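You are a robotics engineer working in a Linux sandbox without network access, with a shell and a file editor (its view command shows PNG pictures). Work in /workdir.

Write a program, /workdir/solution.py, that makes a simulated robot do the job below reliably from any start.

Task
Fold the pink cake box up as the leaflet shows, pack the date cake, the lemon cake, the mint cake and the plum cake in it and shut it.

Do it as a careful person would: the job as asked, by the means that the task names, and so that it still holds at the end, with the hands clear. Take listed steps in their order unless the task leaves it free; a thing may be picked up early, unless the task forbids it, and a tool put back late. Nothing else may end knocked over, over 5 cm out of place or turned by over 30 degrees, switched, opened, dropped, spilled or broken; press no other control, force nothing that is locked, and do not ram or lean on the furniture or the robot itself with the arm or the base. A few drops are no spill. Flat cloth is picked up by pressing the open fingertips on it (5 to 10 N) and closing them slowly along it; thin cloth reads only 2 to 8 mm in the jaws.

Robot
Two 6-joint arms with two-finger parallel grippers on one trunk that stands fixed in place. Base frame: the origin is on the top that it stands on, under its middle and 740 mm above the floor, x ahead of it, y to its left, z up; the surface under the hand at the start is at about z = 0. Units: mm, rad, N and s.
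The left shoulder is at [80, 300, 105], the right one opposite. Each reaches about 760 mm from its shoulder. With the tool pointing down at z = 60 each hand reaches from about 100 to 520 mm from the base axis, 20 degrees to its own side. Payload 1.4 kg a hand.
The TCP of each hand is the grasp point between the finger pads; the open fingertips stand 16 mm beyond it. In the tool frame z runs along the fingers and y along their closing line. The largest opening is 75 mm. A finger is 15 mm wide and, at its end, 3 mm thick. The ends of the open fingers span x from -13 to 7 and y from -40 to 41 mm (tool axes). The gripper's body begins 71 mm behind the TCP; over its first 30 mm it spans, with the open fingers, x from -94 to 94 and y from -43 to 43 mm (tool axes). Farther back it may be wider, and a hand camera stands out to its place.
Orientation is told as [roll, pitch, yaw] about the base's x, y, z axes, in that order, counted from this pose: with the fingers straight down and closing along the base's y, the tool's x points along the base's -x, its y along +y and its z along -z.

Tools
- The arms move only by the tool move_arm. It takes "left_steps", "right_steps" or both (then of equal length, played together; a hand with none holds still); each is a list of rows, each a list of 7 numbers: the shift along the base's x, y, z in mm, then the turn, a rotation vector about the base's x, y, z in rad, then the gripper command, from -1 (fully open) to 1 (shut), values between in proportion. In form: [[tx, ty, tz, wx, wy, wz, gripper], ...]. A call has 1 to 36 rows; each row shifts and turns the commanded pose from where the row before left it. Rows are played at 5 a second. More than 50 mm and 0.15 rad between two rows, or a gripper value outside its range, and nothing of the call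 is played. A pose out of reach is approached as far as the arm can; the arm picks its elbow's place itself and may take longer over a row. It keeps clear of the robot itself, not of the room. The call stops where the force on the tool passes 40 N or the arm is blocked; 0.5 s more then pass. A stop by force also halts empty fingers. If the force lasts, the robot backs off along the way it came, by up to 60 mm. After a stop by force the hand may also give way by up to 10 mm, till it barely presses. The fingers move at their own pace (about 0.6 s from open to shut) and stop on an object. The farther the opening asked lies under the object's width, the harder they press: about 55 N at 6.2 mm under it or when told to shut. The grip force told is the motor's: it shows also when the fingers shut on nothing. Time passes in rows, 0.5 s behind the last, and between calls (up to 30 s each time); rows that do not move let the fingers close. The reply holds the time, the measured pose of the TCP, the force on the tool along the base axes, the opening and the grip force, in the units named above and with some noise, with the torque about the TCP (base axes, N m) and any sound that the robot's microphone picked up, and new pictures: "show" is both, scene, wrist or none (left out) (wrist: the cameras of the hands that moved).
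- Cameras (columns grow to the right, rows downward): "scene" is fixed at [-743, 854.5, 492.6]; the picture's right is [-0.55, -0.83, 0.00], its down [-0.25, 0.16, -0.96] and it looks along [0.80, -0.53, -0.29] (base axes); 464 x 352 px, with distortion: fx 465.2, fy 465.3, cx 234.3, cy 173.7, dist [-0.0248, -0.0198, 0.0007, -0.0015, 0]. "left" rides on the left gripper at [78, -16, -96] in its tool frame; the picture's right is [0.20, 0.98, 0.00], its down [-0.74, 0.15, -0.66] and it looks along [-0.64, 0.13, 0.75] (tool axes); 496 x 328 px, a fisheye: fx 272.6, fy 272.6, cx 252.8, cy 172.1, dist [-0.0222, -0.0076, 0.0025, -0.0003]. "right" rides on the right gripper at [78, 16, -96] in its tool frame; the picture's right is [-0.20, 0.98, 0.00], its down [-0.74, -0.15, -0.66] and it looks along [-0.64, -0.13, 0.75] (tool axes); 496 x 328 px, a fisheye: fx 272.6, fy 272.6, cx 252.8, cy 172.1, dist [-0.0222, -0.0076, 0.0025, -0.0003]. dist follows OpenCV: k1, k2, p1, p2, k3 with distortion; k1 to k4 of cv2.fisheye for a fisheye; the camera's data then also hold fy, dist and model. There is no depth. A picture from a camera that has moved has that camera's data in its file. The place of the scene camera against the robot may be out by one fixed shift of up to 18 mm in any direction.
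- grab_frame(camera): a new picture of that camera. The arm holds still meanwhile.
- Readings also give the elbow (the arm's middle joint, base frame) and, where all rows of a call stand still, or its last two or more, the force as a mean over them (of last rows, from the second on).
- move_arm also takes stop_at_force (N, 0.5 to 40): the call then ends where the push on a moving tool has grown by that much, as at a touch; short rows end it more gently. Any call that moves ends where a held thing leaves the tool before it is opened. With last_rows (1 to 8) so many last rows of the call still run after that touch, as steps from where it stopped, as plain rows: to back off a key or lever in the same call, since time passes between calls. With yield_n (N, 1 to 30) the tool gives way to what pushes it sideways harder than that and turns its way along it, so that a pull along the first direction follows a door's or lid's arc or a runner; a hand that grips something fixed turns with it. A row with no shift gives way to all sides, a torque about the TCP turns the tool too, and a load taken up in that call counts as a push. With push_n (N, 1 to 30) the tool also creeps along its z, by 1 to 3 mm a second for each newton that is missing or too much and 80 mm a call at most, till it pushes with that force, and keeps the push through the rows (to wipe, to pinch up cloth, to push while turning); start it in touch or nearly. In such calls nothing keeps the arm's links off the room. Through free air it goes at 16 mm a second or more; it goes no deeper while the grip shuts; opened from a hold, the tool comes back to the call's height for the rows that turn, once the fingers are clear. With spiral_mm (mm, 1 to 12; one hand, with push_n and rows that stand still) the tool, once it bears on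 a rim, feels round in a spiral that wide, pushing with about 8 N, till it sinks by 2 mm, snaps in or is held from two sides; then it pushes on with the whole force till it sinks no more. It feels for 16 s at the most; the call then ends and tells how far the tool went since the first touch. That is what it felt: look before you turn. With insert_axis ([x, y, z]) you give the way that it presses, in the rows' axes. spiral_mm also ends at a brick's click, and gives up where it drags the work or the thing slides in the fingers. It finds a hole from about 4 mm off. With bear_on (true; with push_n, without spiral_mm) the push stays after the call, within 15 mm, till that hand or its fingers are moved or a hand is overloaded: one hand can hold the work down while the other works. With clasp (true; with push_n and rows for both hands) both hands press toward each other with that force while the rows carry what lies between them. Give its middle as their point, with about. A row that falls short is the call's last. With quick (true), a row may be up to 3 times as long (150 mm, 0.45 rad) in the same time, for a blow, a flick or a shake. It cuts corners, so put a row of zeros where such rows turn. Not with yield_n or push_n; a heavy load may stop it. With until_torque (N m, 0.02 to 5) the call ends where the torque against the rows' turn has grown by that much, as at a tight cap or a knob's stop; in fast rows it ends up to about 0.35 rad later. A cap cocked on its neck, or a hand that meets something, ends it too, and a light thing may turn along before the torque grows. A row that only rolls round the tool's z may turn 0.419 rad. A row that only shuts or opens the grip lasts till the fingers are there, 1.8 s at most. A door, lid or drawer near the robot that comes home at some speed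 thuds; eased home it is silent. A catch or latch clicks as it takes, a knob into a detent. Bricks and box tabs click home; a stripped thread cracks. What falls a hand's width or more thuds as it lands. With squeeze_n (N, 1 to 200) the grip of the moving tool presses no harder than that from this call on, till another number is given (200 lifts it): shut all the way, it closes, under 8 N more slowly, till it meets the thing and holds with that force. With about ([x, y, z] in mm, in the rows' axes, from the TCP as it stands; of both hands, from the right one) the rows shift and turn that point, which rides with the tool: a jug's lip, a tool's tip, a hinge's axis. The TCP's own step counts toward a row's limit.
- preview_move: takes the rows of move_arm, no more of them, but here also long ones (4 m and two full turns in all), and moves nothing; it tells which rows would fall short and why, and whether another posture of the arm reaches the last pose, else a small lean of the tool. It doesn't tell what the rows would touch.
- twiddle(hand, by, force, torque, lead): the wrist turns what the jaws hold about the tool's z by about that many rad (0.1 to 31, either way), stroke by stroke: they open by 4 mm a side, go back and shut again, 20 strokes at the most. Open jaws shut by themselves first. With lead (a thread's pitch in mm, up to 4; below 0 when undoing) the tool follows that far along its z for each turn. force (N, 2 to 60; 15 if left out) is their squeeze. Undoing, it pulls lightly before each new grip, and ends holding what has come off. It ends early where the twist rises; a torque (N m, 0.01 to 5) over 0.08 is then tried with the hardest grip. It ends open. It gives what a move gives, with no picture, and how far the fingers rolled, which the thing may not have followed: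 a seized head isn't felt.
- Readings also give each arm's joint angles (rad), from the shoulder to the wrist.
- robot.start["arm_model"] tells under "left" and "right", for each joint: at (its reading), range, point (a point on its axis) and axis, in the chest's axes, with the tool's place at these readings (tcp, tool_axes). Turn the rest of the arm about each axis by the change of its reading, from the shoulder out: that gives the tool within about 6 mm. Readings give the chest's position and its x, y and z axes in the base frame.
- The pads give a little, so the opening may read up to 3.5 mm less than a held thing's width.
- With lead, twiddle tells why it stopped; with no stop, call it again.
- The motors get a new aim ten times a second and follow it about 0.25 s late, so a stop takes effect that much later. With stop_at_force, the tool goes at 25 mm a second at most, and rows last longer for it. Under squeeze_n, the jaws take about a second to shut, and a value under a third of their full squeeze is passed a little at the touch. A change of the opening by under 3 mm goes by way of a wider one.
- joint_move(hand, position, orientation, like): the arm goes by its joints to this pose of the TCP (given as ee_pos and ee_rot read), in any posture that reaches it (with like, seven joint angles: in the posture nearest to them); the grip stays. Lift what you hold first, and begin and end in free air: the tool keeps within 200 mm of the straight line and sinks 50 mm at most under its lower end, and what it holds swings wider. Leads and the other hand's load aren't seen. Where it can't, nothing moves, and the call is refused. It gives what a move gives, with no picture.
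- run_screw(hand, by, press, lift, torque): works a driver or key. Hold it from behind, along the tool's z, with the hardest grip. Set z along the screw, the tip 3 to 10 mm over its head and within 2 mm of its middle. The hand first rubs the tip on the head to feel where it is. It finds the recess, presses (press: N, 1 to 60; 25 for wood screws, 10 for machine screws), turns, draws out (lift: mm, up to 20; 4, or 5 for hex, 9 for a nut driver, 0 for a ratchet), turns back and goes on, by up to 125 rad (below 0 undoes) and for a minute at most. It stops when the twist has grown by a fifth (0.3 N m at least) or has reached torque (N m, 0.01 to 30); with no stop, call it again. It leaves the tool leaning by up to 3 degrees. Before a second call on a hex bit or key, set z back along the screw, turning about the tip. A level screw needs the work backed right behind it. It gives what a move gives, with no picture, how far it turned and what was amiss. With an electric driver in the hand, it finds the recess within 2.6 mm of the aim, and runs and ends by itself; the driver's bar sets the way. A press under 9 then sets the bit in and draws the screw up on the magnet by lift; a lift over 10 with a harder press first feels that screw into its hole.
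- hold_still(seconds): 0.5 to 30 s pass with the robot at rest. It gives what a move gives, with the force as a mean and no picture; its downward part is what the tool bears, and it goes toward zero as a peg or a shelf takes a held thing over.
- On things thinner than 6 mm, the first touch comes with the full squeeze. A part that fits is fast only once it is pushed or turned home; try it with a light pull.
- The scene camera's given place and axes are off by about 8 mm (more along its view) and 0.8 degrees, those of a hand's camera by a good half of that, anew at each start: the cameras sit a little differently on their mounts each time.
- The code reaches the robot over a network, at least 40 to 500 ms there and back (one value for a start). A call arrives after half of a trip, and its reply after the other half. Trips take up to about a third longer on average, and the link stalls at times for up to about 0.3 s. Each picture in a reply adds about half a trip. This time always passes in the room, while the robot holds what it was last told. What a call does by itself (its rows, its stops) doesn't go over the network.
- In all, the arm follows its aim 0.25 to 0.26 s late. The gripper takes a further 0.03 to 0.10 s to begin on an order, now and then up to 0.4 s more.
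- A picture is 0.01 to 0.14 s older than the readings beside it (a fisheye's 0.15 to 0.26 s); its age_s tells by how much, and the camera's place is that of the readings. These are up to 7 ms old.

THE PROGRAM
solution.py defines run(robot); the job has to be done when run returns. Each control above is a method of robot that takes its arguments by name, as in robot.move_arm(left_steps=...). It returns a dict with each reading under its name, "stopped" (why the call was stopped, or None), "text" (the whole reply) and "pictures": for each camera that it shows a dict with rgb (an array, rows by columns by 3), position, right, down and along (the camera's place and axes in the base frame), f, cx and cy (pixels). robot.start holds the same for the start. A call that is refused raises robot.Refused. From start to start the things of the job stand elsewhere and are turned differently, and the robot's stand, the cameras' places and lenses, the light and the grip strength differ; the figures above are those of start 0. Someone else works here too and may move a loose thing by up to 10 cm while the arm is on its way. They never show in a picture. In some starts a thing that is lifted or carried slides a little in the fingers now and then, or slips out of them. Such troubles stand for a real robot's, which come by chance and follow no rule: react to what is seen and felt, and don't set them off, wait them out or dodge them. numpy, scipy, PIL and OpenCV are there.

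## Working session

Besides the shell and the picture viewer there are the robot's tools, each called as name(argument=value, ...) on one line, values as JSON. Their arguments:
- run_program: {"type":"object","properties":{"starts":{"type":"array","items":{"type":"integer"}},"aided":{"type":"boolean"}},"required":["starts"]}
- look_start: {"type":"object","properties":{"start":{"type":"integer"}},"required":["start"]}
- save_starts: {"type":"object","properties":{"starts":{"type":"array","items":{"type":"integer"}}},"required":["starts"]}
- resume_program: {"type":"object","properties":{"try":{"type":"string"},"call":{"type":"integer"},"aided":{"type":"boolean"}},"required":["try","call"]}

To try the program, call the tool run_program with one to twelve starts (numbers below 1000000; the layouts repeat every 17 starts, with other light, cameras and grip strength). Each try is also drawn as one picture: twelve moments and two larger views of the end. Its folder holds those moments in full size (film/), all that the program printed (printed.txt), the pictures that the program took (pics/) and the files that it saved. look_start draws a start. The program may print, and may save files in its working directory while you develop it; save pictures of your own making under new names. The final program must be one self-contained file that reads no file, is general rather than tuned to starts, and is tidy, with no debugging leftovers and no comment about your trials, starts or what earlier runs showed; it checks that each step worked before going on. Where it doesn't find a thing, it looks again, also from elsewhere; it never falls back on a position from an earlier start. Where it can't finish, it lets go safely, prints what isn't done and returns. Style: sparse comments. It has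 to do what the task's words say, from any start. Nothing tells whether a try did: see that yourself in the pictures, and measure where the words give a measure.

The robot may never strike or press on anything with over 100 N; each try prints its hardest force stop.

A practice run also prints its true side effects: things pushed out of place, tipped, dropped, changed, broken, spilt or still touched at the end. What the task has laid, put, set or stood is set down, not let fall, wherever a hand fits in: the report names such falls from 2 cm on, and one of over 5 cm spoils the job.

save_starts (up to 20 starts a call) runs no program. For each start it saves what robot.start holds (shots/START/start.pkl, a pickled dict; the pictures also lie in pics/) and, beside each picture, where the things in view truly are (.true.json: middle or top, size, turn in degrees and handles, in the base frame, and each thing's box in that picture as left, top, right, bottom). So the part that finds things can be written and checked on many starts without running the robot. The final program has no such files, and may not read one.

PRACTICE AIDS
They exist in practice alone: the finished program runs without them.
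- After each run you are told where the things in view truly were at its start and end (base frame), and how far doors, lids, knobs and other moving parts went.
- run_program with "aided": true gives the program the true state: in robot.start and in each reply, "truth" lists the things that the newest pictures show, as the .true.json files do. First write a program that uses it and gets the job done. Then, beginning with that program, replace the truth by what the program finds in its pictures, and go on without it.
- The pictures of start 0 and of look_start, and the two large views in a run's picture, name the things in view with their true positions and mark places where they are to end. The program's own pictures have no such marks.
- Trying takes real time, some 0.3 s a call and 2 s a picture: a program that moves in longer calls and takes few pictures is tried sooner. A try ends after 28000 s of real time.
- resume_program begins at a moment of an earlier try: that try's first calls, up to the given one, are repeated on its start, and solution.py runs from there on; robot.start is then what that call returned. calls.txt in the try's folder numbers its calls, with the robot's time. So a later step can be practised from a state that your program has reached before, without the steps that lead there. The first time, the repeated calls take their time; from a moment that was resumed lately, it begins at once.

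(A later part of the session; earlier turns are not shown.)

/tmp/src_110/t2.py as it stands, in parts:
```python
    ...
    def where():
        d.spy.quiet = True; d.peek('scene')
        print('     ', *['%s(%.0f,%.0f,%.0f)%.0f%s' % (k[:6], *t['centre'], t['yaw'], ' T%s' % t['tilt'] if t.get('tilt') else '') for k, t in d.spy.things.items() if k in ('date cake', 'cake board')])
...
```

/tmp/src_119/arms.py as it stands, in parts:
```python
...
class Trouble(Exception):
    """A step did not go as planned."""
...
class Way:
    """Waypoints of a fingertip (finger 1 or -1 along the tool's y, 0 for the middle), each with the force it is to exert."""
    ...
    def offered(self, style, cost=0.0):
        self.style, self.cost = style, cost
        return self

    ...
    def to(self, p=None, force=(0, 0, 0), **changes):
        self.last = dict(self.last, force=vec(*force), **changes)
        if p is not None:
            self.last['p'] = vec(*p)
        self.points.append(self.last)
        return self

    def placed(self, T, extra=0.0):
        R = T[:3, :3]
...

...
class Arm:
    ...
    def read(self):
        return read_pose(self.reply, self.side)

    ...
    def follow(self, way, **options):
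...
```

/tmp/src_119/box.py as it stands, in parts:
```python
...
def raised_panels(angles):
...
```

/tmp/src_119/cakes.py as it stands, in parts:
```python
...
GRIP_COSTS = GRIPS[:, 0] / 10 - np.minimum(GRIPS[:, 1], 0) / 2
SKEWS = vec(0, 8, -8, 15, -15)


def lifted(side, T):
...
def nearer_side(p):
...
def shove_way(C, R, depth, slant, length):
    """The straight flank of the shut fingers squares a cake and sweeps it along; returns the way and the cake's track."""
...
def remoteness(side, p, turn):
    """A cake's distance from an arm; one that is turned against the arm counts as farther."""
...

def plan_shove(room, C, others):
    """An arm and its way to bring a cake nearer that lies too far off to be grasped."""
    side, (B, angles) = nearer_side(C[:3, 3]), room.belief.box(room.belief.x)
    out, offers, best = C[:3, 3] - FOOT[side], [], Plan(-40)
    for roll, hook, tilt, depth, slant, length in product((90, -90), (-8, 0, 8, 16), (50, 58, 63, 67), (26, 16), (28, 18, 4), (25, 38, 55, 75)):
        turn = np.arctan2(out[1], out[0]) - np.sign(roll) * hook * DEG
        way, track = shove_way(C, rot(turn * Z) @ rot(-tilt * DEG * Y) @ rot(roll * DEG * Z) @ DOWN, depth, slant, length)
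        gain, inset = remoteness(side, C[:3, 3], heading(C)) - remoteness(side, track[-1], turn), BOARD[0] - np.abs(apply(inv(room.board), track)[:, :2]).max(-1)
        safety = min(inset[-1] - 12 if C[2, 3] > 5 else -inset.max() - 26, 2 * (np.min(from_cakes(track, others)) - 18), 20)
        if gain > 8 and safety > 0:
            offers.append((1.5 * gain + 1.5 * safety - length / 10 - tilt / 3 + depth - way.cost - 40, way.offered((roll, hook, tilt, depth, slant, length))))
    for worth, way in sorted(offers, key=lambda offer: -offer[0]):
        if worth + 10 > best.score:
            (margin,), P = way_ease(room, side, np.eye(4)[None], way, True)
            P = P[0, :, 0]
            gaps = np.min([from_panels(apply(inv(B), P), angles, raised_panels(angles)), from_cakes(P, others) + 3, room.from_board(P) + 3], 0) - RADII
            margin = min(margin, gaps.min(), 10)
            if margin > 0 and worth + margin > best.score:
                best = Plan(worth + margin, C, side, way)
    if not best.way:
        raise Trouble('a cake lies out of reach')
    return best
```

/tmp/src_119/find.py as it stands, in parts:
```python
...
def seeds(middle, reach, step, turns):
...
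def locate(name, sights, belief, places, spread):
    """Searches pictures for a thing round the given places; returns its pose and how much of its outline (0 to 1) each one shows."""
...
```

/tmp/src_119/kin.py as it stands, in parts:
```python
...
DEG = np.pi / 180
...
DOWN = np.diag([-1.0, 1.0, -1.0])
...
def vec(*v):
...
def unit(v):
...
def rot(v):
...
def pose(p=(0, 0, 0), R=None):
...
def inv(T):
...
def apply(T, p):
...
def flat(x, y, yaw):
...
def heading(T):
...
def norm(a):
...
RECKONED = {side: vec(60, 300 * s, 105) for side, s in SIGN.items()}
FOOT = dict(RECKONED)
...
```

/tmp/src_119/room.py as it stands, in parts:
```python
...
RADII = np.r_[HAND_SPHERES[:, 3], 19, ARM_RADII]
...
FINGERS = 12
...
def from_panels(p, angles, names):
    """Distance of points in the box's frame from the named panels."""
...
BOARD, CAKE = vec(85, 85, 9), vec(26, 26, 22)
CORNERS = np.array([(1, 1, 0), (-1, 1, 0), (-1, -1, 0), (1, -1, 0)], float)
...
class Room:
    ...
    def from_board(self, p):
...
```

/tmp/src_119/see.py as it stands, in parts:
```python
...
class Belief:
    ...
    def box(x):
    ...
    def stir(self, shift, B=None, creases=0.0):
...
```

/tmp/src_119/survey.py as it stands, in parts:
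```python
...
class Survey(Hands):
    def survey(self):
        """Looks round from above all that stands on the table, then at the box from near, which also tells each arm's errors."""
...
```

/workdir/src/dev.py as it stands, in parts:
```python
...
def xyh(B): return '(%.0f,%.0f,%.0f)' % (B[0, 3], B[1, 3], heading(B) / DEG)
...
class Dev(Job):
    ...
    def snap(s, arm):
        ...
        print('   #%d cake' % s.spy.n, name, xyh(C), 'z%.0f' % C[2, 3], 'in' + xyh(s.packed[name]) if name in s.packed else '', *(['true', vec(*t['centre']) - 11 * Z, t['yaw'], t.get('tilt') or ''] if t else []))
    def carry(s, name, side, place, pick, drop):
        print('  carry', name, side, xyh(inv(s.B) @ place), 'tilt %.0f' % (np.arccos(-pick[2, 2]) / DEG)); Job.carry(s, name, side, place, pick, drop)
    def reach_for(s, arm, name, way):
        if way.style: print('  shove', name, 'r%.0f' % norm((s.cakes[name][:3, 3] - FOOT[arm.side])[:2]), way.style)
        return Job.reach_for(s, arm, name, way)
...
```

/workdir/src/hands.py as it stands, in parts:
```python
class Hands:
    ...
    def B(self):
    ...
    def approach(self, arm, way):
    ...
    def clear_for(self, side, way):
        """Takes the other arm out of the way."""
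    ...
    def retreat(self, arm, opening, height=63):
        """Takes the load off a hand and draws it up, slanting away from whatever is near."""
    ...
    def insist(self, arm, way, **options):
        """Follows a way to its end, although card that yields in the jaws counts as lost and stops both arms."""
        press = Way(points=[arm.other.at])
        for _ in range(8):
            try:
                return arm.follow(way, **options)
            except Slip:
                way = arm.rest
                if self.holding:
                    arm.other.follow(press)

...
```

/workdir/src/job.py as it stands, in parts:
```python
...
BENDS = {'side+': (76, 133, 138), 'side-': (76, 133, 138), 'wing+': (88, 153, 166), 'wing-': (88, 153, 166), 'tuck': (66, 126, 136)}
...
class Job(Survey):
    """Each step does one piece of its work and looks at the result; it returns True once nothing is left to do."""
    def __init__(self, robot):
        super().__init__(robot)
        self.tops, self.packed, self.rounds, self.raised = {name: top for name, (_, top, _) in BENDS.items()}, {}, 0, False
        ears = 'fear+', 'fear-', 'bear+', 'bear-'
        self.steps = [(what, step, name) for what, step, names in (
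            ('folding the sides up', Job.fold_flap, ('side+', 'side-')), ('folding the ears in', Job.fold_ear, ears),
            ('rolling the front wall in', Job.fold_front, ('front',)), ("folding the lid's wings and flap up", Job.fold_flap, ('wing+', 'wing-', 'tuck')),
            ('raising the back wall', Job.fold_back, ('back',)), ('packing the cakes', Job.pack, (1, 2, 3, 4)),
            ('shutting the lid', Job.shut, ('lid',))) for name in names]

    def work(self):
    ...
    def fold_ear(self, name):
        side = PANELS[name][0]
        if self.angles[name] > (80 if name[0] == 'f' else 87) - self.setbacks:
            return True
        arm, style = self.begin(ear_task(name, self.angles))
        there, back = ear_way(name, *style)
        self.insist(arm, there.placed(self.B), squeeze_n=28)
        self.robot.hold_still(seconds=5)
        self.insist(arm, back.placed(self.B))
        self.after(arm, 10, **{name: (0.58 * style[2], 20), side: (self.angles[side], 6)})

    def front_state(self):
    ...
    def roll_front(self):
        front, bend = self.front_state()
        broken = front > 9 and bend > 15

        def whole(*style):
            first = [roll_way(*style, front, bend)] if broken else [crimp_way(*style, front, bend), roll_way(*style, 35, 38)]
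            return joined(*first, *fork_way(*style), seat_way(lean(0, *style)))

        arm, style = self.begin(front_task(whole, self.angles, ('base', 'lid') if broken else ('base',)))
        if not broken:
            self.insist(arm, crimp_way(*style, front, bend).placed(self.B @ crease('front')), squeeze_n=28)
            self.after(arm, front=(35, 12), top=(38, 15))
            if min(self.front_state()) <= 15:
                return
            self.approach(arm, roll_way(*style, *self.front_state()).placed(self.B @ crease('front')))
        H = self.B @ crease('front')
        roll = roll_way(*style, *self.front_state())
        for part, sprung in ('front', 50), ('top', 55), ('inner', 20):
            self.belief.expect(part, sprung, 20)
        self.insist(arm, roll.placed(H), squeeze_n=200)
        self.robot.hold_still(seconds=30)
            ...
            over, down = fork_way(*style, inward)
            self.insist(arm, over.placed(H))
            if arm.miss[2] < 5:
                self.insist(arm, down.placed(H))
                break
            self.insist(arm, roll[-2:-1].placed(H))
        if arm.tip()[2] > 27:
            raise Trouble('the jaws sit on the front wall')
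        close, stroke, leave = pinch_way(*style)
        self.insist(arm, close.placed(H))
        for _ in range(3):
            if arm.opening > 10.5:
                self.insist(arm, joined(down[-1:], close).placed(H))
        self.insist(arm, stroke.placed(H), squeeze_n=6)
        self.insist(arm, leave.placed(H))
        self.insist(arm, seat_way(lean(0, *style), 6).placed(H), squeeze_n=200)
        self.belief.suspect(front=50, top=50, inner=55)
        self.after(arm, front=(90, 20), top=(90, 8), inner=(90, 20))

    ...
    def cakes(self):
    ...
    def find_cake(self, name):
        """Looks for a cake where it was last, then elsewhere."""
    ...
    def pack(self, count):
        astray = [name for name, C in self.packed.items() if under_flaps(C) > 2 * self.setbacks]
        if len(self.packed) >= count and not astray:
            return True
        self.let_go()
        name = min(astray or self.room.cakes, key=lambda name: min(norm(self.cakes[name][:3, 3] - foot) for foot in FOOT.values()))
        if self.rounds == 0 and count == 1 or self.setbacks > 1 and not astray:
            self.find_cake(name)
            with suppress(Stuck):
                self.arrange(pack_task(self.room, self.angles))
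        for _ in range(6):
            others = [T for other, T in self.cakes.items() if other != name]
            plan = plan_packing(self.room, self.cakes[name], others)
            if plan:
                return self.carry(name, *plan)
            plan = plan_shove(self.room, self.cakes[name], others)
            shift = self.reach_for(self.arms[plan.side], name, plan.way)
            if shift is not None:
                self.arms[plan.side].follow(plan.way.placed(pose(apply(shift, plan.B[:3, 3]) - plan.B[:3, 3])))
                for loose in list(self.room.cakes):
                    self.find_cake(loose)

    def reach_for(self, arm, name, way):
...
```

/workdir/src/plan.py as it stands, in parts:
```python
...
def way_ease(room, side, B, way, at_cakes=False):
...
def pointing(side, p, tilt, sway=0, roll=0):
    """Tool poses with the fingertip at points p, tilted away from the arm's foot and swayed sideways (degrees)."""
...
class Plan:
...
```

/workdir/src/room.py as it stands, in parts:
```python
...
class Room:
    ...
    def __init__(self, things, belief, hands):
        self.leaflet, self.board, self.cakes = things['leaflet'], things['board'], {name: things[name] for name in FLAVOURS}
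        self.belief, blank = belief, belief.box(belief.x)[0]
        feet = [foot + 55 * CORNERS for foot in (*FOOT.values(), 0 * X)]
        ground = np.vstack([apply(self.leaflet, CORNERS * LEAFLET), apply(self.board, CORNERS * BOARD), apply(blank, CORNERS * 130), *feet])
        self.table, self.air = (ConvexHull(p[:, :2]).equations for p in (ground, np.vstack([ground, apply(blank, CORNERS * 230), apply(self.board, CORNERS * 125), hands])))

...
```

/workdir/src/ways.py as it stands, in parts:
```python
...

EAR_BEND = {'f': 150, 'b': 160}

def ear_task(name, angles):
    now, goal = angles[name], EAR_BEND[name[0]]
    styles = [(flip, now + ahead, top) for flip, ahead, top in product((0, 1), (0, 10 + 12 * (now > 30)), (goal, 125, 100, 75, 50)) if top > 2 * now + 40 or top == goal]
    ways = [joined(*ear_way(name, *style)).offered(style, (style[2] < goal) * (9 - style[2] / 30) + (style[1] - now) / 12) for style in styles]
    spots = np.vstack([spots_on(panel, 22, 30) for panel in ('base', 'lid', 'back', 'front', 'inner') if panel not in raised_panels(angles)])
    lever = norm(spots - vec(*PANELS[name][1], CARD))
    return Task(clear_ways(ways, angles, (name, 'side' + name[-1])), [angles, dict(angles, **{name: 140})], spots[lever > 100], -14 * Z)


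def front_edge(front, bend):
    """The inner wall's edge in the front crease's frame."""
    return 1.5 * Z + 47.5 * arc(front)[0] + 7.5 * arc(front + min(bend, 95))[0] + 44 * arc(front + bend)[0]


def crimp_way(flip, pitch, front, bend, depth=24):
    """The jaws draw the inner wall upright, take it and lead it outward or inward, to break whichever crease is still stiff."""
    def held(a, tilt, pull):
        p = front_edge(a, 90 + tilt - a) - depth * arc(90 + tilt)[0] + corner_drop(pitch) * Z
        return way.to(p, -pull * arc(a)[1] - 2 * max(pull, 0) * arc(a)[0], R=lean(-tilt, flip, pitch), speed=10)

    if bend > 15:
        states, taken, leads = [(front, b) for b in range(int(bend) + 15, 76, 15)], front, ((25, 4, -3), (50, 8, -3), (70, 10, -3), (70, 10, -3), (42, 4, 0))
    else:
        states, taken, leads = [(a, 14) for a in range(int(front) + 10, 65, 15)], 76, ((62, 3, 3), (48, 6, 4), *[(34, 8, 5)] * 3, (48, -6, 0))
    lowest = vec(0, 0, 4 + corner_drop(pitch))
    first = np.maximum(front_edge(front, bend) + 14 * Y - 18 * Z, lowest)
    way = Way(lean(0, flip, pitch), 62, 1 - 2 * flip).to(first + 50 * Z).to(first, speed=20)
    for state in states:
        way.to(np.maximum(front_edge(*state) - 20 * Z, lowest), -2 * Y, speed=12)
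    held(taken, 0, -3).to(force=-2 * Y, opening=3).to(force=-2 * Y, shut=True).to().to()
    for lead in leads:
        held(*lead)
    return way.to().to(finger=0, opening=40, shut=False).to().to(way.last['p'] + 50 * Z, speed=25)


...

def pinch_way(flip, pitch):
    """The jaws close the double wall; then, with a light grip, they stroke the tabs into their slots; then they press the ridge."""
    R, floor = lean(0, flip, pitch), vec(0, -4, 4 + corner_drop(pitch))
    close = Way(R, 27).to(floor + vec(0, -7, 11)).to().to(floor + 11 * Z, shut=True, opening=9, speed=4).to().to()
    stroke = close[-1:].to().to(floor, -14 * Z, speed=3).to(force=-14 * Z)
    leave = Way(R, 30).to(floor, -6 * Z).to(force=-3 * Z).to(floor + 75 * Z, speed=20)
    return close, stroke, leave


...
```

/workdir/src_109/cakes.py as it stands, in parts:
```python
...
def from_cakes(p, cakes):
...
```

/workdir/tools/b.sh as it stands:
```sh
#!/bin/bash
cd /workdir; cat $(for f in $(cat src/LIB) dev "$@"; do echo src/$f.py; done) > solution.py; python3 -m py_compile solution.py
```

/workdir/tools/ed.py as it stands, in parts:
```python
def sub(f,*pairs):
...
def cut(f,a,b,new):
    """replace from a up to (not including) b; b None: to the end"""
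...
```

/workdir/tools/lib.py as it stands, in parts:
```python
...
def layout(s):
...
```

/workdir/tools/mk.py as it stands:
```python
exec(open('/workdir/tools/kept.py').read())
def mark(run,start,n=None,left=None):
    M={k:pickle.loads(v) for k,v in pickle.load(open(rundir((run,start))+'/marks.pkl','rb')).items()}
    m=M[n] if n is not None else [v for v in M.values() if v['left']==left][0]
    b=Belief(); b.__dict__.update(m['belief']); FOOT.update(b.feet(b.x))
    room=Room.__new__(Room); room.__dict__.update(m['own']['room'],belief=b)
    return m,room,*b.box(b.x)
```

```bash
cd /workdir && cat src/find.py src/survey.py; sed -n 1,75p src/plan.py
```

```text
# Colours as log(red / green) + j log(green / blue)
WHITE, FLAVOURS = 0.06 + 0.2j, {'date': 0.47 + 0.57j, 'lemon': 0.18 + 1.15j, 'mint': -0.45 + 0.5j, 'plum': 0.46 - 0.38j}


def likeness(sight, name):
    """For each pixel, how much (0 to 1) it looks like the named thing."""
    light = np.log(sight.rgb + 6)
    if name == 'board':
        level = (np.percentile(light[..., 0], 80) - 0.3 - light[..., 0]) / 0.6
    elif name in FLAVOURS:
        ratio = ((light[..., :2] - light[..., 1:]) @ (1, 1j) - WHITE) / (FLAVOURS[name] - WHITE)
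        level = np.clip(1.5 * np.abs(ratio) - 0.3, 0, 1) * np.minimum(2.2 - np.abs(np.angle(ratio)) / 0.3, 1)
    else:
        level = sight.pink / 0.3
    return np.clip(level, 0, 1).astype(np.float32)


def ring(n):
    return flat(0, 0, np.arange(n) * 2 * np.pi / n)[:, :3, 0]


def square(half, alongs):
    return np.array([(half * n + along * np.cross(Z, n), n) for n in ring(4) for along in alongs])


def leaflet_marks():
    face = frame(np.cross(X, (0, LEAFLET[1] + RIDGE, LEAFLET[2])), Z)
    marks = [((x, y, 0) + n * (30, 20, 0), n) for x in range(-160, 161, 80) for y in (66, 197) for n in ring(6) if (x, y) != (160, 66)]
    return np.vstack([marks, square(37, (-20, 20)) + [(160, 66, 0), (0, 0, 0)]]) @ face.T - [LEAFLET * Y, 0 * Y]


def cake_marks(radius=4):
    """The label's rim, then the rounded edges, which count only where they are seen side-on."""
    marks, core = [(21 * n + CAKE * Z, -n) for n in ring(16)], CAKE - radius
    for n, a in product(ring(4), (0, 30, 60)):
        side, c, s = np.cross(Z, n), np.cos(a * DEG), np.sin(a * DEG)
        edges = [(core[0] * n + along * side + z * Z, normal) for along in (-15, 0, 15) for z, normal in ((core[2], c * Z + s * n), (radius, c * n - s * Z))]
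        marks += [(p + radius * normal, normal) for p, normal in edges + [(core[0] * (n + side) + z * Z, c * n + s * side) for z in (7, 15)]]
    return np.array(marks), np.arange(len(marks)) >= 16


def box_marks(angles):
    F = np.array(list(panel_frames(angles).values())[1:])
    R = F[OWNER, :3, :3]
    plain = (JOINED < 0) | (dot(R[:, :, 2], F[JOINED, :3, 2]) < 0.8)
    return np.stack([dot(R, SPOT[:, None]) + F[OWNER, :3, 3], dot(R, OUTWARD[:, None])], 1)[plain][::4]


def pattern(name, angles):
    """Points on a thing's outlines with their outward directions, which of them lie on rounded edges, and how far (mm) to either side to compare."""
    if name in FLAVOURS:
        return *cake_marks(), (1.8, 7)
    if name == 'board':
        return square(85, range(-60, 61, 30)) + [5 * Z, 0 * Z], False, (4, 14)
    return (leaflet_marks(), False, (9, 20)) if name == 'leaflet' else (box_marks(angles), False, (5, 40))


def standing(x):
    """Poses from rows of x, y, z, heading."""
    T = flat(x[..., 0], x[..., 1], x[..., 3])
    T[..., 2, 3] = x[..., 2]
    return T


def seeds(middle, reach, step, turns):
    span = np.arange(-reach, reach + 1, step)
    return np.array([(x, y, 0, turn * DEG) for x in span for y in span if np.hypot(x, y) <= reach for turn in turns]) + (*middle, 0)


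def locate(name, sights, belief, places, spread):
    """Searches pictures for a thing round the given places; returns its pose and how much of its outline (0 to 1) each one shows."""
    marks, rounded, reaches = pattern(name, belief.box(belief.x)[1])
    shots = [(sight, forward(sight.side, sight.q + belief.offsets(sight.side))[0] @ sight.seat, likeness(sight, name)) for sight in sights]

    def shares(x, width):
        T = standing(x)
        p, normals = apply(T, marks[:, 0]), marks[:, 1] @ np.swapaxes(T[:, :3, :3], 1, 2)
        for sight, C, image in shots:
            rays, share = p - C[:3, 3], np.zeros(len(x))
            near = sight.view.inside(sight.view.project(p.mean(1), C), -60)
            if near.any():
                distance = norm(rays[near])
                weight = np.clip(1 - rounded * np.abs(dot(rays[near], normals[near])) / distance * 2, 0, 1)
                inner, outer = (sight.view.project(p[near] + s * np.interp(width, (0, 1), reaches) * normals[near], C) for s in (-1, 1))
                seen = sight.shows(inner, distance) & sight.shows(outer, distance)
                share[near] = dot(seen * weight, sample(image, inner) - sample(image, outer) - 0.1) / weight.sum(-1)
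            yield share

    scores = np.concatenate([sum(shares(part, 1)) for part in np.array_split(places, len(places) // 3000 + 1)])
    x = climb(lambda x, width: sum(shares(x, width)), places[np.argsort(-scores)[:40]], spread, 7, 600, 30)[0]
    return standing(x), np.ravel(list(shares(x[None], 0.2)))


LOOKOUT = vec(0, 0, 0.97, 1.5, np.pi / 2, 0)
# turn of the arm toward the other one, roll of the hand
LOOKS = [((0, 1.75), (0, 0), (0.87, 0), (0.87, -1.75), (0.25, -1.75)), ((0.55, -0.9), (0.45, 0), (0.6, 1.75), (0.25, 0.9))]


def find_blank(sights, belief):
    def fit(B):
        trial = Belief(belief.starts)
        trial.stir(0, B)
        return np.mean([trial.update(sights[k]) for k in np.argsort(-shares)[:2]]), B

    B, shares = locate('box', sights, belief, seeds(200 * X, 560, 40, range(0, 360, 12)), (20, 20, 0, 0.1))
    share, B = max(fit(B), fit(B @ flat(-151.5, 0, np.pi)), key=lambda pair: pair[0])
    if share < 0.7:
        raise Trouble('the box was not found')
    belief.stir(0, B)
    counts = np.array([len(belief.slopes(sight, belief.x)[1]) for sight in sights])
    for k in np.argsort(-counts)[:sum(counts > 40)]:
        belief.update(sights[k])


def find_things(sights, belief, things=None):
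    things = dict(things or {name: locate(name, sights, belief, seeds(300 * X, 750, step, turns), (15, 15, 0, 0.1))[0]
                             for name, step, turns in (('leaflet', 30, range(0, 360, 10)), ('board', 20, range(0, 90, 15)))})
    for name in 'leaflet', 'board':
        places = seeds(things[name][:3, 3], 260, 10, heading(things[name]) / DEG + vec(-4, 0, 4))
        things[name], shares = locate(name, sights, belief, places, (8, 8, 0, 0.04))
        if shares.sum() < 0.4:
            raise Trouble(f'the {name} was not found')
    for name in FLAVOURS:
        things[name] = locate(name, sights, belief, seeds(apply(things['board'], BOARD * Z), 100, 10, (0, 45)), (6, 6, 0, 0.3))[0]
    return things


class Survey(Hands):
    def survey(self):
        """Looks round from above all that stands on the table, then at the box from near, which also tells each arm's errors."""
        hands = np.vstack([arm.tip() + 40 * CORNERS for arm in self.arms.values()])
        lookouts, sights = {arm: np.r_[arm.q[0], LOOKOUT[1:]] for arm in self.arms.values()}, []
        for arm, q in lookouts.items():
            arm.swing([q], WIDE)
        for looks in LOOKS:
            for arm, q in lookouts.items():
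                shots = []
                for turn, roll in looks:
                    arm.swing([q + (turn, 0, 0, 0, 0, roll)], WIDE)
                    shots.append(self.snap(arm))
                arm.seat = camera_seat([shot.view for shot in shots], arm.mount)
                sights += [self.sight(arm, shot.q, shot.view) for shot in shots]
            try:
                find_blank(sights, self.belief)
                things = find_things(sights, self.belief)
                break
            except Trouble:
                if looks is LOOKS[-1]:
                    raise
        self.room = Room(things, self.belief, hands)
        for arm in self.arms.values():
            for x in 60, -150:
                with suppress(Trouble):
                    self.look_at(arm, apply(self.B, x * X))
                    sights.append(self.snap(arm))
                    self.belief.update(sights[-1])
        self.room = Room(find_things(sights, self.belief, things), self.belief, hands)


class Task:
    """A piece of work on the box: ways for the working hand to choose from, and spots where the other may hold it down."""

    def __init__(self, ways, states, spots=None, press=(0, 0, -12), spot_costs=0.0):
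        self.ways, self.states, self.spots, self.press, self.spot_costs = ways, states, spots, vec(*press), spot_costs
        self.helpers, self.sides, self.keep_free = [], SIGN, []
        self.points = np.unique(np.vstack([rim_points(angles) for angles in states]), axis=0)

    def room_at(self, room, B):
        p = apply(B, self.points[self.points[:, 2] > 20])
        return np.min([room.for_box(B, self.points), *(norm(p - ball[:3]).min(-1, initial=np.inf) - ball[3] for ball in self.keep_free)], 0)


def ease(room, side, T, openings, forces, at_cakes=False):
    """How well (mm) an arm gets through rows of poses while it exerts the forces; its spheres, as they stand and as commanded."""
    q, reach = inverse(side, T)
    margin, P = 200 * reach.min(-1), np.zeros(T.shape[:-2] + (2, len(RADII), 3))
    ok = margin > 0
    if ok.any():
        q, T = q[ok], T[ok]
        tips = T[..., :3, 3] + T[..., :3, :3] @ TIP
        J = jacobian(side, q, tips)[..., :3]
        bend = dot(J, np.broadcast_to(forces, ok.shape + tips.shape[1:])[ok][..., None, :]) / STIFFNESS
        real, commanded = spheres(side, q, openings), spheres(side, q + (1 + UNREAD_GIVE) * bend - room.belief.offsets(side), openings)
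        P[ok] = np.stack([real, commanded], -3)
        spare = np.minimum(q + bend - Q_LO, Q_HI - q - bend).min(-1)
        margin[ok] = np.min([200 * reach[ok], 200 * spare + 15, 300 * (0.44 - np.hypot(bend[..., 1:4].sum(-1), bend[..., 4])),
                             3 * (98 - norm((J * bend[..., None]).sum(-2))), *room.gaps(real, True)[:-1 if at_cakes else None],
                             (from_body(commanded[..., :-10, :]) - RADII[:-10]).min(-1) - 3,
                             np.where(tips[..., 2] < 10, 25 - room.beyond(tips, room.table), np.inf)], (0, -1))
    return margin, P


def way_ease(room, side, B, way, at_cakes=False):
    keys = way.keys()
    forces = np.array([w['force'] for w in keys.points])
    return ease(room, side, B[..., None, :, :] @ keys.poses(), keys.openings(), forces @ np.swapaxes(B[..., :3, :3], -1, -2), at_cakes)


def pointing(side, p, tilt, sway=0, roll=0):
    """Tool poses with the fingertip at points p, tilted away from the arm's foot and swayed sideways (degrees)."""
    out = p - FOOT[side]
    R = rot(-tilt * DEG * Y) @ rot(sway * DEG * X) @ rot(roll * DEG * Z) @ DOWN
    T = flat(p[..., 0], p[..., 1], np.arctan2(out[..., 1], out[..., 0])) @ pose(-R @ TIP, R)
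    T[..., 2, 3] += p[..., 2]
    return T


HOLDS = [(tilt, sway, roll) for tilt in (14, 27, 38, 0, -12) for sway in (0, 20, -20) for roll in (0, 80, -80)]
ENOUGH = 25.0


def best_hold(room, side, B, task, other):
    """The best pose in which an arm holds the box down beside the other arm's spheres."""
    T = np.concatenate([pointing(side, apply(B, task.spots), *hold) for hold in HOLDS])
    above = pose(60 * Z) @ T
    margin, P = ease(room, side, np.stack([T, above], 1), 0, vec(B[:3, :3] @ task.press, 0 * Z))
    ok = margin > 0
    if not ok.any():
        return margin.max(), None
    T, P, lifted, margin = T[ok], P[ok, 0], P[ok, 1, 0], margin[ok]
    margin = np.min([margin, between_arms(P[:, None], other).min((-1, -2)), between_arms(lifted, other[0, 0])], 0)
    local = apply(inv(B), P[:, 0])
    for angles in task.states:
        margin = np.minimum(margin, (from_panels(local, angles, raised_panels(angles)) - RADII).min(-1) + 8)
    awkward = np.concatenate([np.full(len(task.spots), ((tilt - 10) / 10) ** 2 + abs(sway) / 7 + abs(roll) / 50) + task.spot_costs
                              for tilt, sway, roll in HOLDS])[ok]
    best = np.argmax(np.minimum(margin, ENOUGH) - awkward)
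    return margin[best], T[best]


def best_help(room, side, B, task, other):
    """The best way in which an arm lends a hand beside the other arm's spheres."""
```

```bash
cd /workdir && for d in runs/1{09,10,11,19,20}_start*; do echo -n "$(basename $d) "; sed -n '/DONE fold_ear bear-/,/DONE fold_front/p' $d/printed.txt | grep -oE 'front [0-9]+\([^)]*\) top [0-9]+\(|DONE fold_front.*|TROUBLE|click' | sed -E 's/\([^)]*\)//; s/front ([0-9]+) top ([0-9]+)\(/\1\/\2/; s/DONE fold_front.*\{/DONE {/' | head -9 | tr '\n' ' ' | cut -c1-150; echo; done
```

```text
109_start11 
109_start12 
109_start13 
109_start14 
109_start15 
109_start16 
109_start17 
109_start19 
109_start20 
109_start21 
110_start0 16/36 click click DONE {'side-': 80, 'bear+': 94, 'bear-': 96} 

110_start1 0/46 0/46 0/46 

110_start5 16/32 click click DONE {'side+': 80, 'bear+': 96, 'side-': 79, 'bear-': 95} 

110_start7 15/33 44/56 44/56 TROUBLE 52/49 click click 90/81 90/81 

111_start16 
111_start5 
119_start10 6/34 16/35 click click 90/81 90/81 90/81 DONE {'inner': 98, 'top': 81, 'side+': 81, 'side-': 80, 'bear-': 96, 'bear+': 96} 

119_start12 
119_start13 16/33 click click 90/81 90/81 90/81 DONE {'inner': 98, 'top': 81, 'side+': 79, 'bear+': 89, 'bear-': 95} 

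119_start15 0/34 7/46 2/37 3/39 7/48 3/40 8/48 4/41 33/41 

119_start16 
119_start2 15/35 TROUBLE 48/56 48/55 TROUBLE 48/56 48/56 48/56 48/56 

119_start20 17/34 click click 89/82 89/82 89/82 DONE {'bear+': 95, 'side+': 80, 'bear-': 95, 'inner': 97, 'top': 82} 

119_start4 
119_start5 0/39 32/40 click click DONE {'bear+': 95, 'bear-': 89} 

119_start6 16/34 click click DONE {'side+': 80, 'bear+': 95, 'side-': 79, 'bear-': 95} 

119_start8 TROUBLE 5/51 4/51 4/53 

119_start9 0/28 4/54 4/53 

120_start0 17/32 click click 90/80 90/80 90/80 90/80 DONE {'inner': 98, 'top': 80, 'side-': 80, 'bear+': 95, 'bear-': 88} 

120_start1 14/37 click click 89/83 89/83 89/83 DONE {'top': 83, 'inner': 96, 'bear+': 95, 'side-': 79, 'bear-': 96} 

120_start11 12/36 click click 89/84 89/84 89/84 DONE {'top': 84, 'inner': 95, 'bear+': 95, 'bear-': 95} 

120_start12 21/30 click click 89/86 89/86 DONE {'bear+': 95, 'top': 86, 'side-': 80, 'bear-': 95} 

120_start14 15/35 click click 89/83 89/83 89/83 DONE {'inner': 96, 'top': 83, 'side-': 80, 'bear+': 96, 'bear-': 95} 

120_start15 20/20 TROUBLE 90/40 51/27 51/27 50/32 50/32 50/32 50/32 

120_start16 
120_start2 3/36 34/37 TROUBLE click click 89/82 89/82 DONE {'top': 82, 'inner': 97, 'bear+': 95, 'bear-': 95} 

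120_start4 14/37 TROUBLE 51/51 TROUBLE TROUBLE TROUBLE TROUBLE TROUBLE TROUBLE 

120_start7 3/40 32/40 click click 89/86 DONE {'top': 86, 'bear+': 94, 'bear-': 95} 

120_start8 1/37 34/39 click click 89/87 DONE {'bear-': 95, 'bear+': 95} 

120_start9 0/36 31/39 click click DONE {'bear+': 95, 'bear-': 96} 
```

```bash
cd /workdir && cp -r src /tmp/src_120 && cat tools/ed.py && python3 - <<'E'
exec(open('tools/ed.py').read())
sub('ways',"EAR_BEND = {'f': 150, 'b': 160}","# The front ears are to spring against the front wall, or the inner wall would drag them along\nEAR_BEND = {'f': 122, 'b': 160}")
sub('ways',"if top > 2 * now + 40 or top == goal]","if 2 * now + 40 < top < goal or top == goal]")
sub('job',"(80 if name[0] == 'f' else 87)","(60 if name[0] == 'f' else 87)")
sub('ways',"    if bend > 15:\n        states, taken","    if bend > BROKEN[1]:\n        states, taken")
sub('ways',"[(a, 14) for a in range(int(front) + 10, 65, 15)], 76,","[(a, max(bend, 14)) for a in range(int(front) + 10, 65, 15)], 90 - max(bend, 14),")
sub('ways',"def front_edge(front, bend):","# The front wall's foot and top roll in easily once they keep these angles\nBROKEN = vec(9, 26)\n\n\ndef front_edge(front, bend):")
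sub('job',"broken = front > 9 and bend > 15","broken = all(self.front_state() > BROKEN - self.setbacks)")
sub('job',"if min(self.front_state()) <= 15:","if any(self.front_state() < BROKEN):")
sub('ways',"def pinch_way(flip, pitch):","def pinch_way(flip, pitch, squeeze):")
sub('ways',"to(floor, -14 * Z, speed=3).to(force=-14 * Z)","to(floor, -2.35 * squeeze * Z, speed=3).to(force=-2.35 * squeeze * Z)")
sub('job',"        close, stroke, leave = pinch_way(*style)","        squeeze = 6 + 4 * (self.setbacks % 2)\n        close, stroke, leave = pinch_way(*style, squeeze)")
sub('job',"stroke.placed(H), squeeze_n=6)","stroke.placed(H), squeeze_n=squeeze)")
s=open('src/cakes.py').read()
old=s[s.index("def plan_shove"):]
new='''def easiest(room, side, offers, cakes, touched):
    """The best of some (worth, way) offers at the board that the arm can follow, as a plan; `touched` fingers may bear on the board."""
    (B, angles), best = room.belief.box(room.belief.x), Plan(-40)
    for worth, way in sorted(offers, key=lambda offer: -offer[0]):
        if worth + 10 > best.score:
            (margin,), P = way_ease(room, side, np.eye(4)[None], way, True)
            P = P[0, :, 0]
            board = room.from_board(P) + np.where(np.arange(len(RADII)) < touched, 50, 3)
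            gaps = np.min([from_panels(apply(inv(B), P), angles, raised_panels(angles)), from_cakes(P, cakes) + 3, board], 0) - RADII
            margin = min(margin, gaps.min(), 10)
            if margin > 0 and worth + margin > best.score:
                best = Plan(worth + margin, B, side, way)
    return best


def plan_shove(room, side, C, others):
    """A way to bring a cake nearer that lies too far off to be grasped."""
    out, offers = C[:3, 3] - FOOT[side], []
    for roll, hook, tilt, depth, slant, length in product((90, -90), (-8, 0, 8, 16), (50, 58, 63, 67), (26, 16), (28, 18, 4), (25, 38, 55, 75)):
        turn = np.arctan2(out[1], out[0]) - np.sign(roll) * hook * DEG
        way, track = shove_way(C, rot(turn * Z) @ rot(-tilt * DEG * Y) @ rot(roll * DEG * Z) @ DOWN, depth, slant, length)
        gain, inset = remoteness(side, C[:3, 3], heading(C)) - remoteness(side, track[-1], turn), BOARD[0] - np.abs(apply(inv(room.board), track)[:, :2]).max(-1)
        safety = min(inset[-1] - 12 if C[2, 3] > 5 else -inset.max() - 26, 2 * (np.min(from_cakes(track, others)) - 18), 20)
        if gain > 8 and safety > 0:
            offers.append((1.5 * gain + 1.5 * safety - length / 10 - tilt / 3 + depth - way.cost - 40, way.offered((roll, hook, tilt, depth, slant, length))))
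    return easiest(room, side, offers, others, 0)


def plan_draw(room, side):
    """A way to hook a corner of the board and draw it nearer, so little that it still lies in its place."""
    corners, offers = apply(room.board, BOARD * CORNERS), []
    for k, step, tilt, roll, overlap in product(range(4), (1, -1), range(44, 68, 3), (90, -90), (19, 13)):
        corner, edge, out = corners[k], unit(corners[(k + step) % 4] - corners[k]), unit((corners[k] - FOOT[side]) * (1, 1, 0))
        aside = unit(corner - corners[k - 2])
        pull = unit(aside * (edge @ aside) - edge)
        length = min(2 * (LEEWAY - norm((room.board - room.home)[:2, 3])), 2.4 * LEEWAY - norm(corner - apply(room.home, BOARD * CORNERS[k])))
        if 0.35 < edge @ out < 0.87 and length > 16:
            tip = corner + overlap * edge + 16 * out + 7 * aside + 5 * Z
            end, force = tip + (length + 5) * (pull - 0.1 * aside), 3 * pull - 1.2 * aside - 3.2 * Z
            way = Way(pointing(side, tip, tilt, 0, roll)[:3, :3]).to(tip + 45 * Z - 12 * out).to(tip + 15 * Z).to(tip, -1.5 * Z, speed=3)
            way.to(force=(force - 1.5 * Z) / 2).to(tip + 10 * pull, force).to(end, force).to(force=force / 2).to().to(end + 8 * out + 50 * Z, speed=15)
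            offers.append((length / 2 - tilt + overlap, way.offered((tilt, roll, overlap, round(length)))))
    return easiest(room, side, offers, room.cakes.values(), FINGERS)
'''
s=s.replace(old,new).replace("SKEWS = vec(0, 8, -8, 15, -15)\n","SKEWS = vec(0, 8, -8, 15, -15)\nLEEWAY = 38.0\n")
open('src/cakes.py','w').write(s)
sub('room',"        self.belief, blank = belief, belief.box(belief.x)[0]","        self.belief, self.home, blank = belief, self.board, belief.box(belief.x)[0]")
sub('job','''            plan = plan_shove(self.room, self.cakes[name], others)
            shift = self.reach_for(self.arms[plan.side], name, plan.way)
            if shift is not None:
                self.arms[plan.side].follow(plan.way.placed(pose(apply(shift, plan.B[:3, 3]) - plan.B[:3, 3])))
                for loose in list(self.room.cakes):
                    self.find_cake(loose)
''','''            self.bring_nearer(name, others)

    def bring_nearer(self, name, others):
        place = self.cakes[name][:3, 3]
        arm = self.arms[nearer_side(place)]
        draw = self.draws < 5 and self.room.from_board(place) < 1 and plan_draw(self.room, arm.side).way
        way = draw or plan_shove(self.room, arm.side, self.cakes[name], others).way
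        if not way:
            raise Trouble(f'the {name} cake lies out of reach')
        shift = self.reach_for(arm, name, way)
        if shift is not None:
            way, before = way.placed(pose(apply(shift, place) - place)), self.spot_board(arm)
            try:
                arm.follow(way)
            except Trouble:
                self.retreat(arm, 0)
            if draw:
                self.approach(arm, way)
                self.room.board, self.draws = self.spot_board(arm) @ inv(before) @ self.room.board, self.draws + 1
            for loose in list(self.room.cakes):
                self.find_cake(loose)

    def spot_board(self, arm):
        places = seeds(self.room.board[:3, 3], 50, 10, heading(self.room.board) / DEG + np.arange(-24, 25, 6))
        return locate('board', [self.snap(arm)], self.belief, places, (6, 6, 0, 0.05))[0]
''')
sub('job',"        for _ in range(6):\n            others","        for _ in range(8):\n            others")
sub('job',"        self.tops, self.packed, self.rounds, self.raised = {name: top for name, (_, top, _) in BENDS.items()}, {}, 0, False","        self.tops, self.packed = {name: top for name, (_, top, _) in BENDS.items()}, {}\n        self.rounds, self.draws, self.raised = 0, 0, False")
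E
grep -n "Plan" src/plan.py | head -5
```

```text
def sub(f,*pairs):
    p='/workdir/src/'+f+'.py'; s=open(p).read()
    for a,b in zip(pairs[::2],pairs[1::2]):
        assert s.count(a)==1,(f,s.count(a),a[:80])
        s=s.replace(a,b)
    open(p,'w').write(s)
def cut(f,a,b,new):
    """replace from a up to (not including) b; b None: to the end"""
    p='/workdir/src/'+f+'.py'; s=open(p).read()
    assert s.count(a)==1,(f,s.count(a),a)
    i=s.index(a); j=len(s) if b is None else s.index(b,i+1)
    open(p,'w').write(s[:i]+new+s[j:])
def add(f,new): open('/workdir/src/'+f+'.py','a').write(new)
98:class Plan:
105:    best = Plan()
115:            best = Plan(score, B, side, way, hold)
131:    best, worth = Plan(), -np.inf
167:    path, best, wide = slide_path(B0, B1, -40 * X), Plan(), 34 if angles['back'] > 15 else 50
```

```bash
cd /workdir && python3 - <<'E'
exec(open('tools/ed.py').read())
cut('job',"    def bring_nearer(self","    def reach_for(",'''    def bring_nearer(self, name, others):
        place = self.cakes[name][:3, 3]
        arm = self.arms[nearer_side(place)]
        way = self.draws < 5 and self.room.from_board(place) < 1 and plan_draw(self.room, arm.side)
        if way:
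            self.draws += 1
            self.clear_for(arm.side, way)
            before = self.spot_board(arm, way)
            try:
                arm.follow(way.placed(before @ inv(self.room.board)))
            except Trouble:
                self.retreat(arm, 0)
            self.room.board = self.room.board @ inv(before) @ self.spot_board(arm, way)
        else:
            way = plan_shove(self.room, arm.side, self.cakes[name], others)
            if not way:
                raise Trouble(f'the {name} cake lies out of reach')
            shift = self.reach_for(arm, name, way)
            if shift is None:
                return
            arm.follow(way.placed(pose(apply(shift, place) - place)))
        for loose in list(self.room.cakes):
            self.find_cake(loose)

    def spot_board(self, arm, way):
        self.approach(arm, way)
        places = seeds(self.room.board[:3, 3], 50, 10, heading(self.room.board) / DEG + np.arange(-24, 25, 6))
        return locate('board', [self.snap(arm)], self.belief, places, (6, 6, 0, 0.05))[0]

''')
sub('cakes','''    """The best of some (worth, way) offers at the board that the arm can follow, as a plan; `touched` fingers may bear on the board."""''','''    """The best way among (worth, way) offers that the arm can follow at the board, or None; its first `touched` spheres may bear on the board."""''')
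sub('cakes',"                best = Plan(worth + margin, B, side, way)\n    return best\n","                best = Plan(worth + margin, B, side, way)\n    return best.way\n")
sub('dev',"    def carry(s, name","""    def spot_board(s, arm, way):
        T = Job.spot_board(s, arm, way); t = s.spy.things.get('cake board')
        print('  draw #%d' % s.spy.n, way.style, 'seen', xyh(T), 'kept', xyh(s.room.board), *(['true', t['centre'][:2], t['yaw']] if t else [])); return T
    def carry(s, name""")
E
cat > src/t2.py <<'E'

def main(d):
    d.survey()
    print('survey', xyh(d.room.leaflet), xyh(d.room.board), [(t['centre'][:2], t['yaw']) for k, t in d.spy.things.items() if k in ('cake box leaflet', 'cake board')], FOOT['left'].round())
    if d.room.board[0, 3] > 715 and d.room.board[1, 3] > 0:
        d.steps = [s for s in d.steps if s[1] is Job.pack]
    d.work()
    print('END all done')
E
tools/b.sh t2; python3 - <<'E'
exec(open('tools/mk.py').read())
for s in ALL:
    room,B=layout(s); print(s,xyh(room.board),end='; ')
print()
room,B=layout(16); room.belief.stir(0,flat(300,150,0.3))
for dx in (-20,-10,0,10):
    FOOT['left']=RECKONED['left']+dx*X
    for gone in ((),('lemon',),('lemon','date')):
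        room,B=layout(16); room.belief.stir(0,flat(300,150,0.3))
        for n in gone: del room.cakes[n]
        t=time.time(); w=plan_draw(room,'left'); print(dx,gone,w and (w.style,w.points[2]['p'].round(),w.points[-2]['p'].round()),round(time.time()-t,1))
room,B=layout(15); print(plan_draw(room,'left'))
E
```

```text
0 (518,201,130); 1 (622,148,9); 2 (650,124,138); 20 (581,-353,-166); 4 (574,83,90); 5 (664,182,-139); 6 (637,198,70); 7 (621,116,149); 8 (606,180,132); 9 (608,108,-7); 10 (621,164,144); 11 (681,179,-16); 12 (623,255,162); 13 (578,-474,93); 14 (675,219,67); 15 (735,224,92); 16 (727,123,127); 
-20 () ((44, -90, 19, 76), array([628., 120.,   5.]), array([646., 199.,   5.])) 0.1
-20 ('lemon',) ((44, 90, 19, 76), array([628., 120.,   5.]), array([646., 199.,   5.])) 0.0
-20 ('lemon', 'date') ((44, 90, 19, 76), array([628., 120.,   5.]), array([646., 199.,   5.])) 0.0
-10 () ((44, -90, 19, 76), array([628., 120.,   5.]), array([646., 199.,   5.])) 0.1
-10 ('lemon',) ((44, 90, 19, 76), array([628., 120.,   5.]), array([646., 199.,   5.])) 0.0
-10 ('lemon', 'date') ((44, 90, 19, 76), array([628., 120.,   5.]), array([646., 199.,   5.])) 0.0
0 () ((44, -90, 19, 76), array([628., 119.,   5.]), array([646., 199.,   5.])) 0.1
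0 ('lemon',) ((44, 90, 19, 76), array([628., 119.,   5.]), array([646., 199.,   5.])) 0.0
0 ('lemon', 'date') ((44, 90, 19, 76), array([628., 119.,   5.]), array([646., 199.,   5.])) 0.0
10 () ((47, 90, 19, 76), array([771., 233.,   5.]), array([689., 235.,   5.])) 0.0
10 ('lemon',) ((44, 90, 19, 76), array([628., 119.,   5.]), array([646., 199.,   5.])) 0.0
10 ('lemon', 'date') ((44, 90, 19, 76), array([628., 119.,   5.]), array([646., 199.,   5.])) 0.0
None
```

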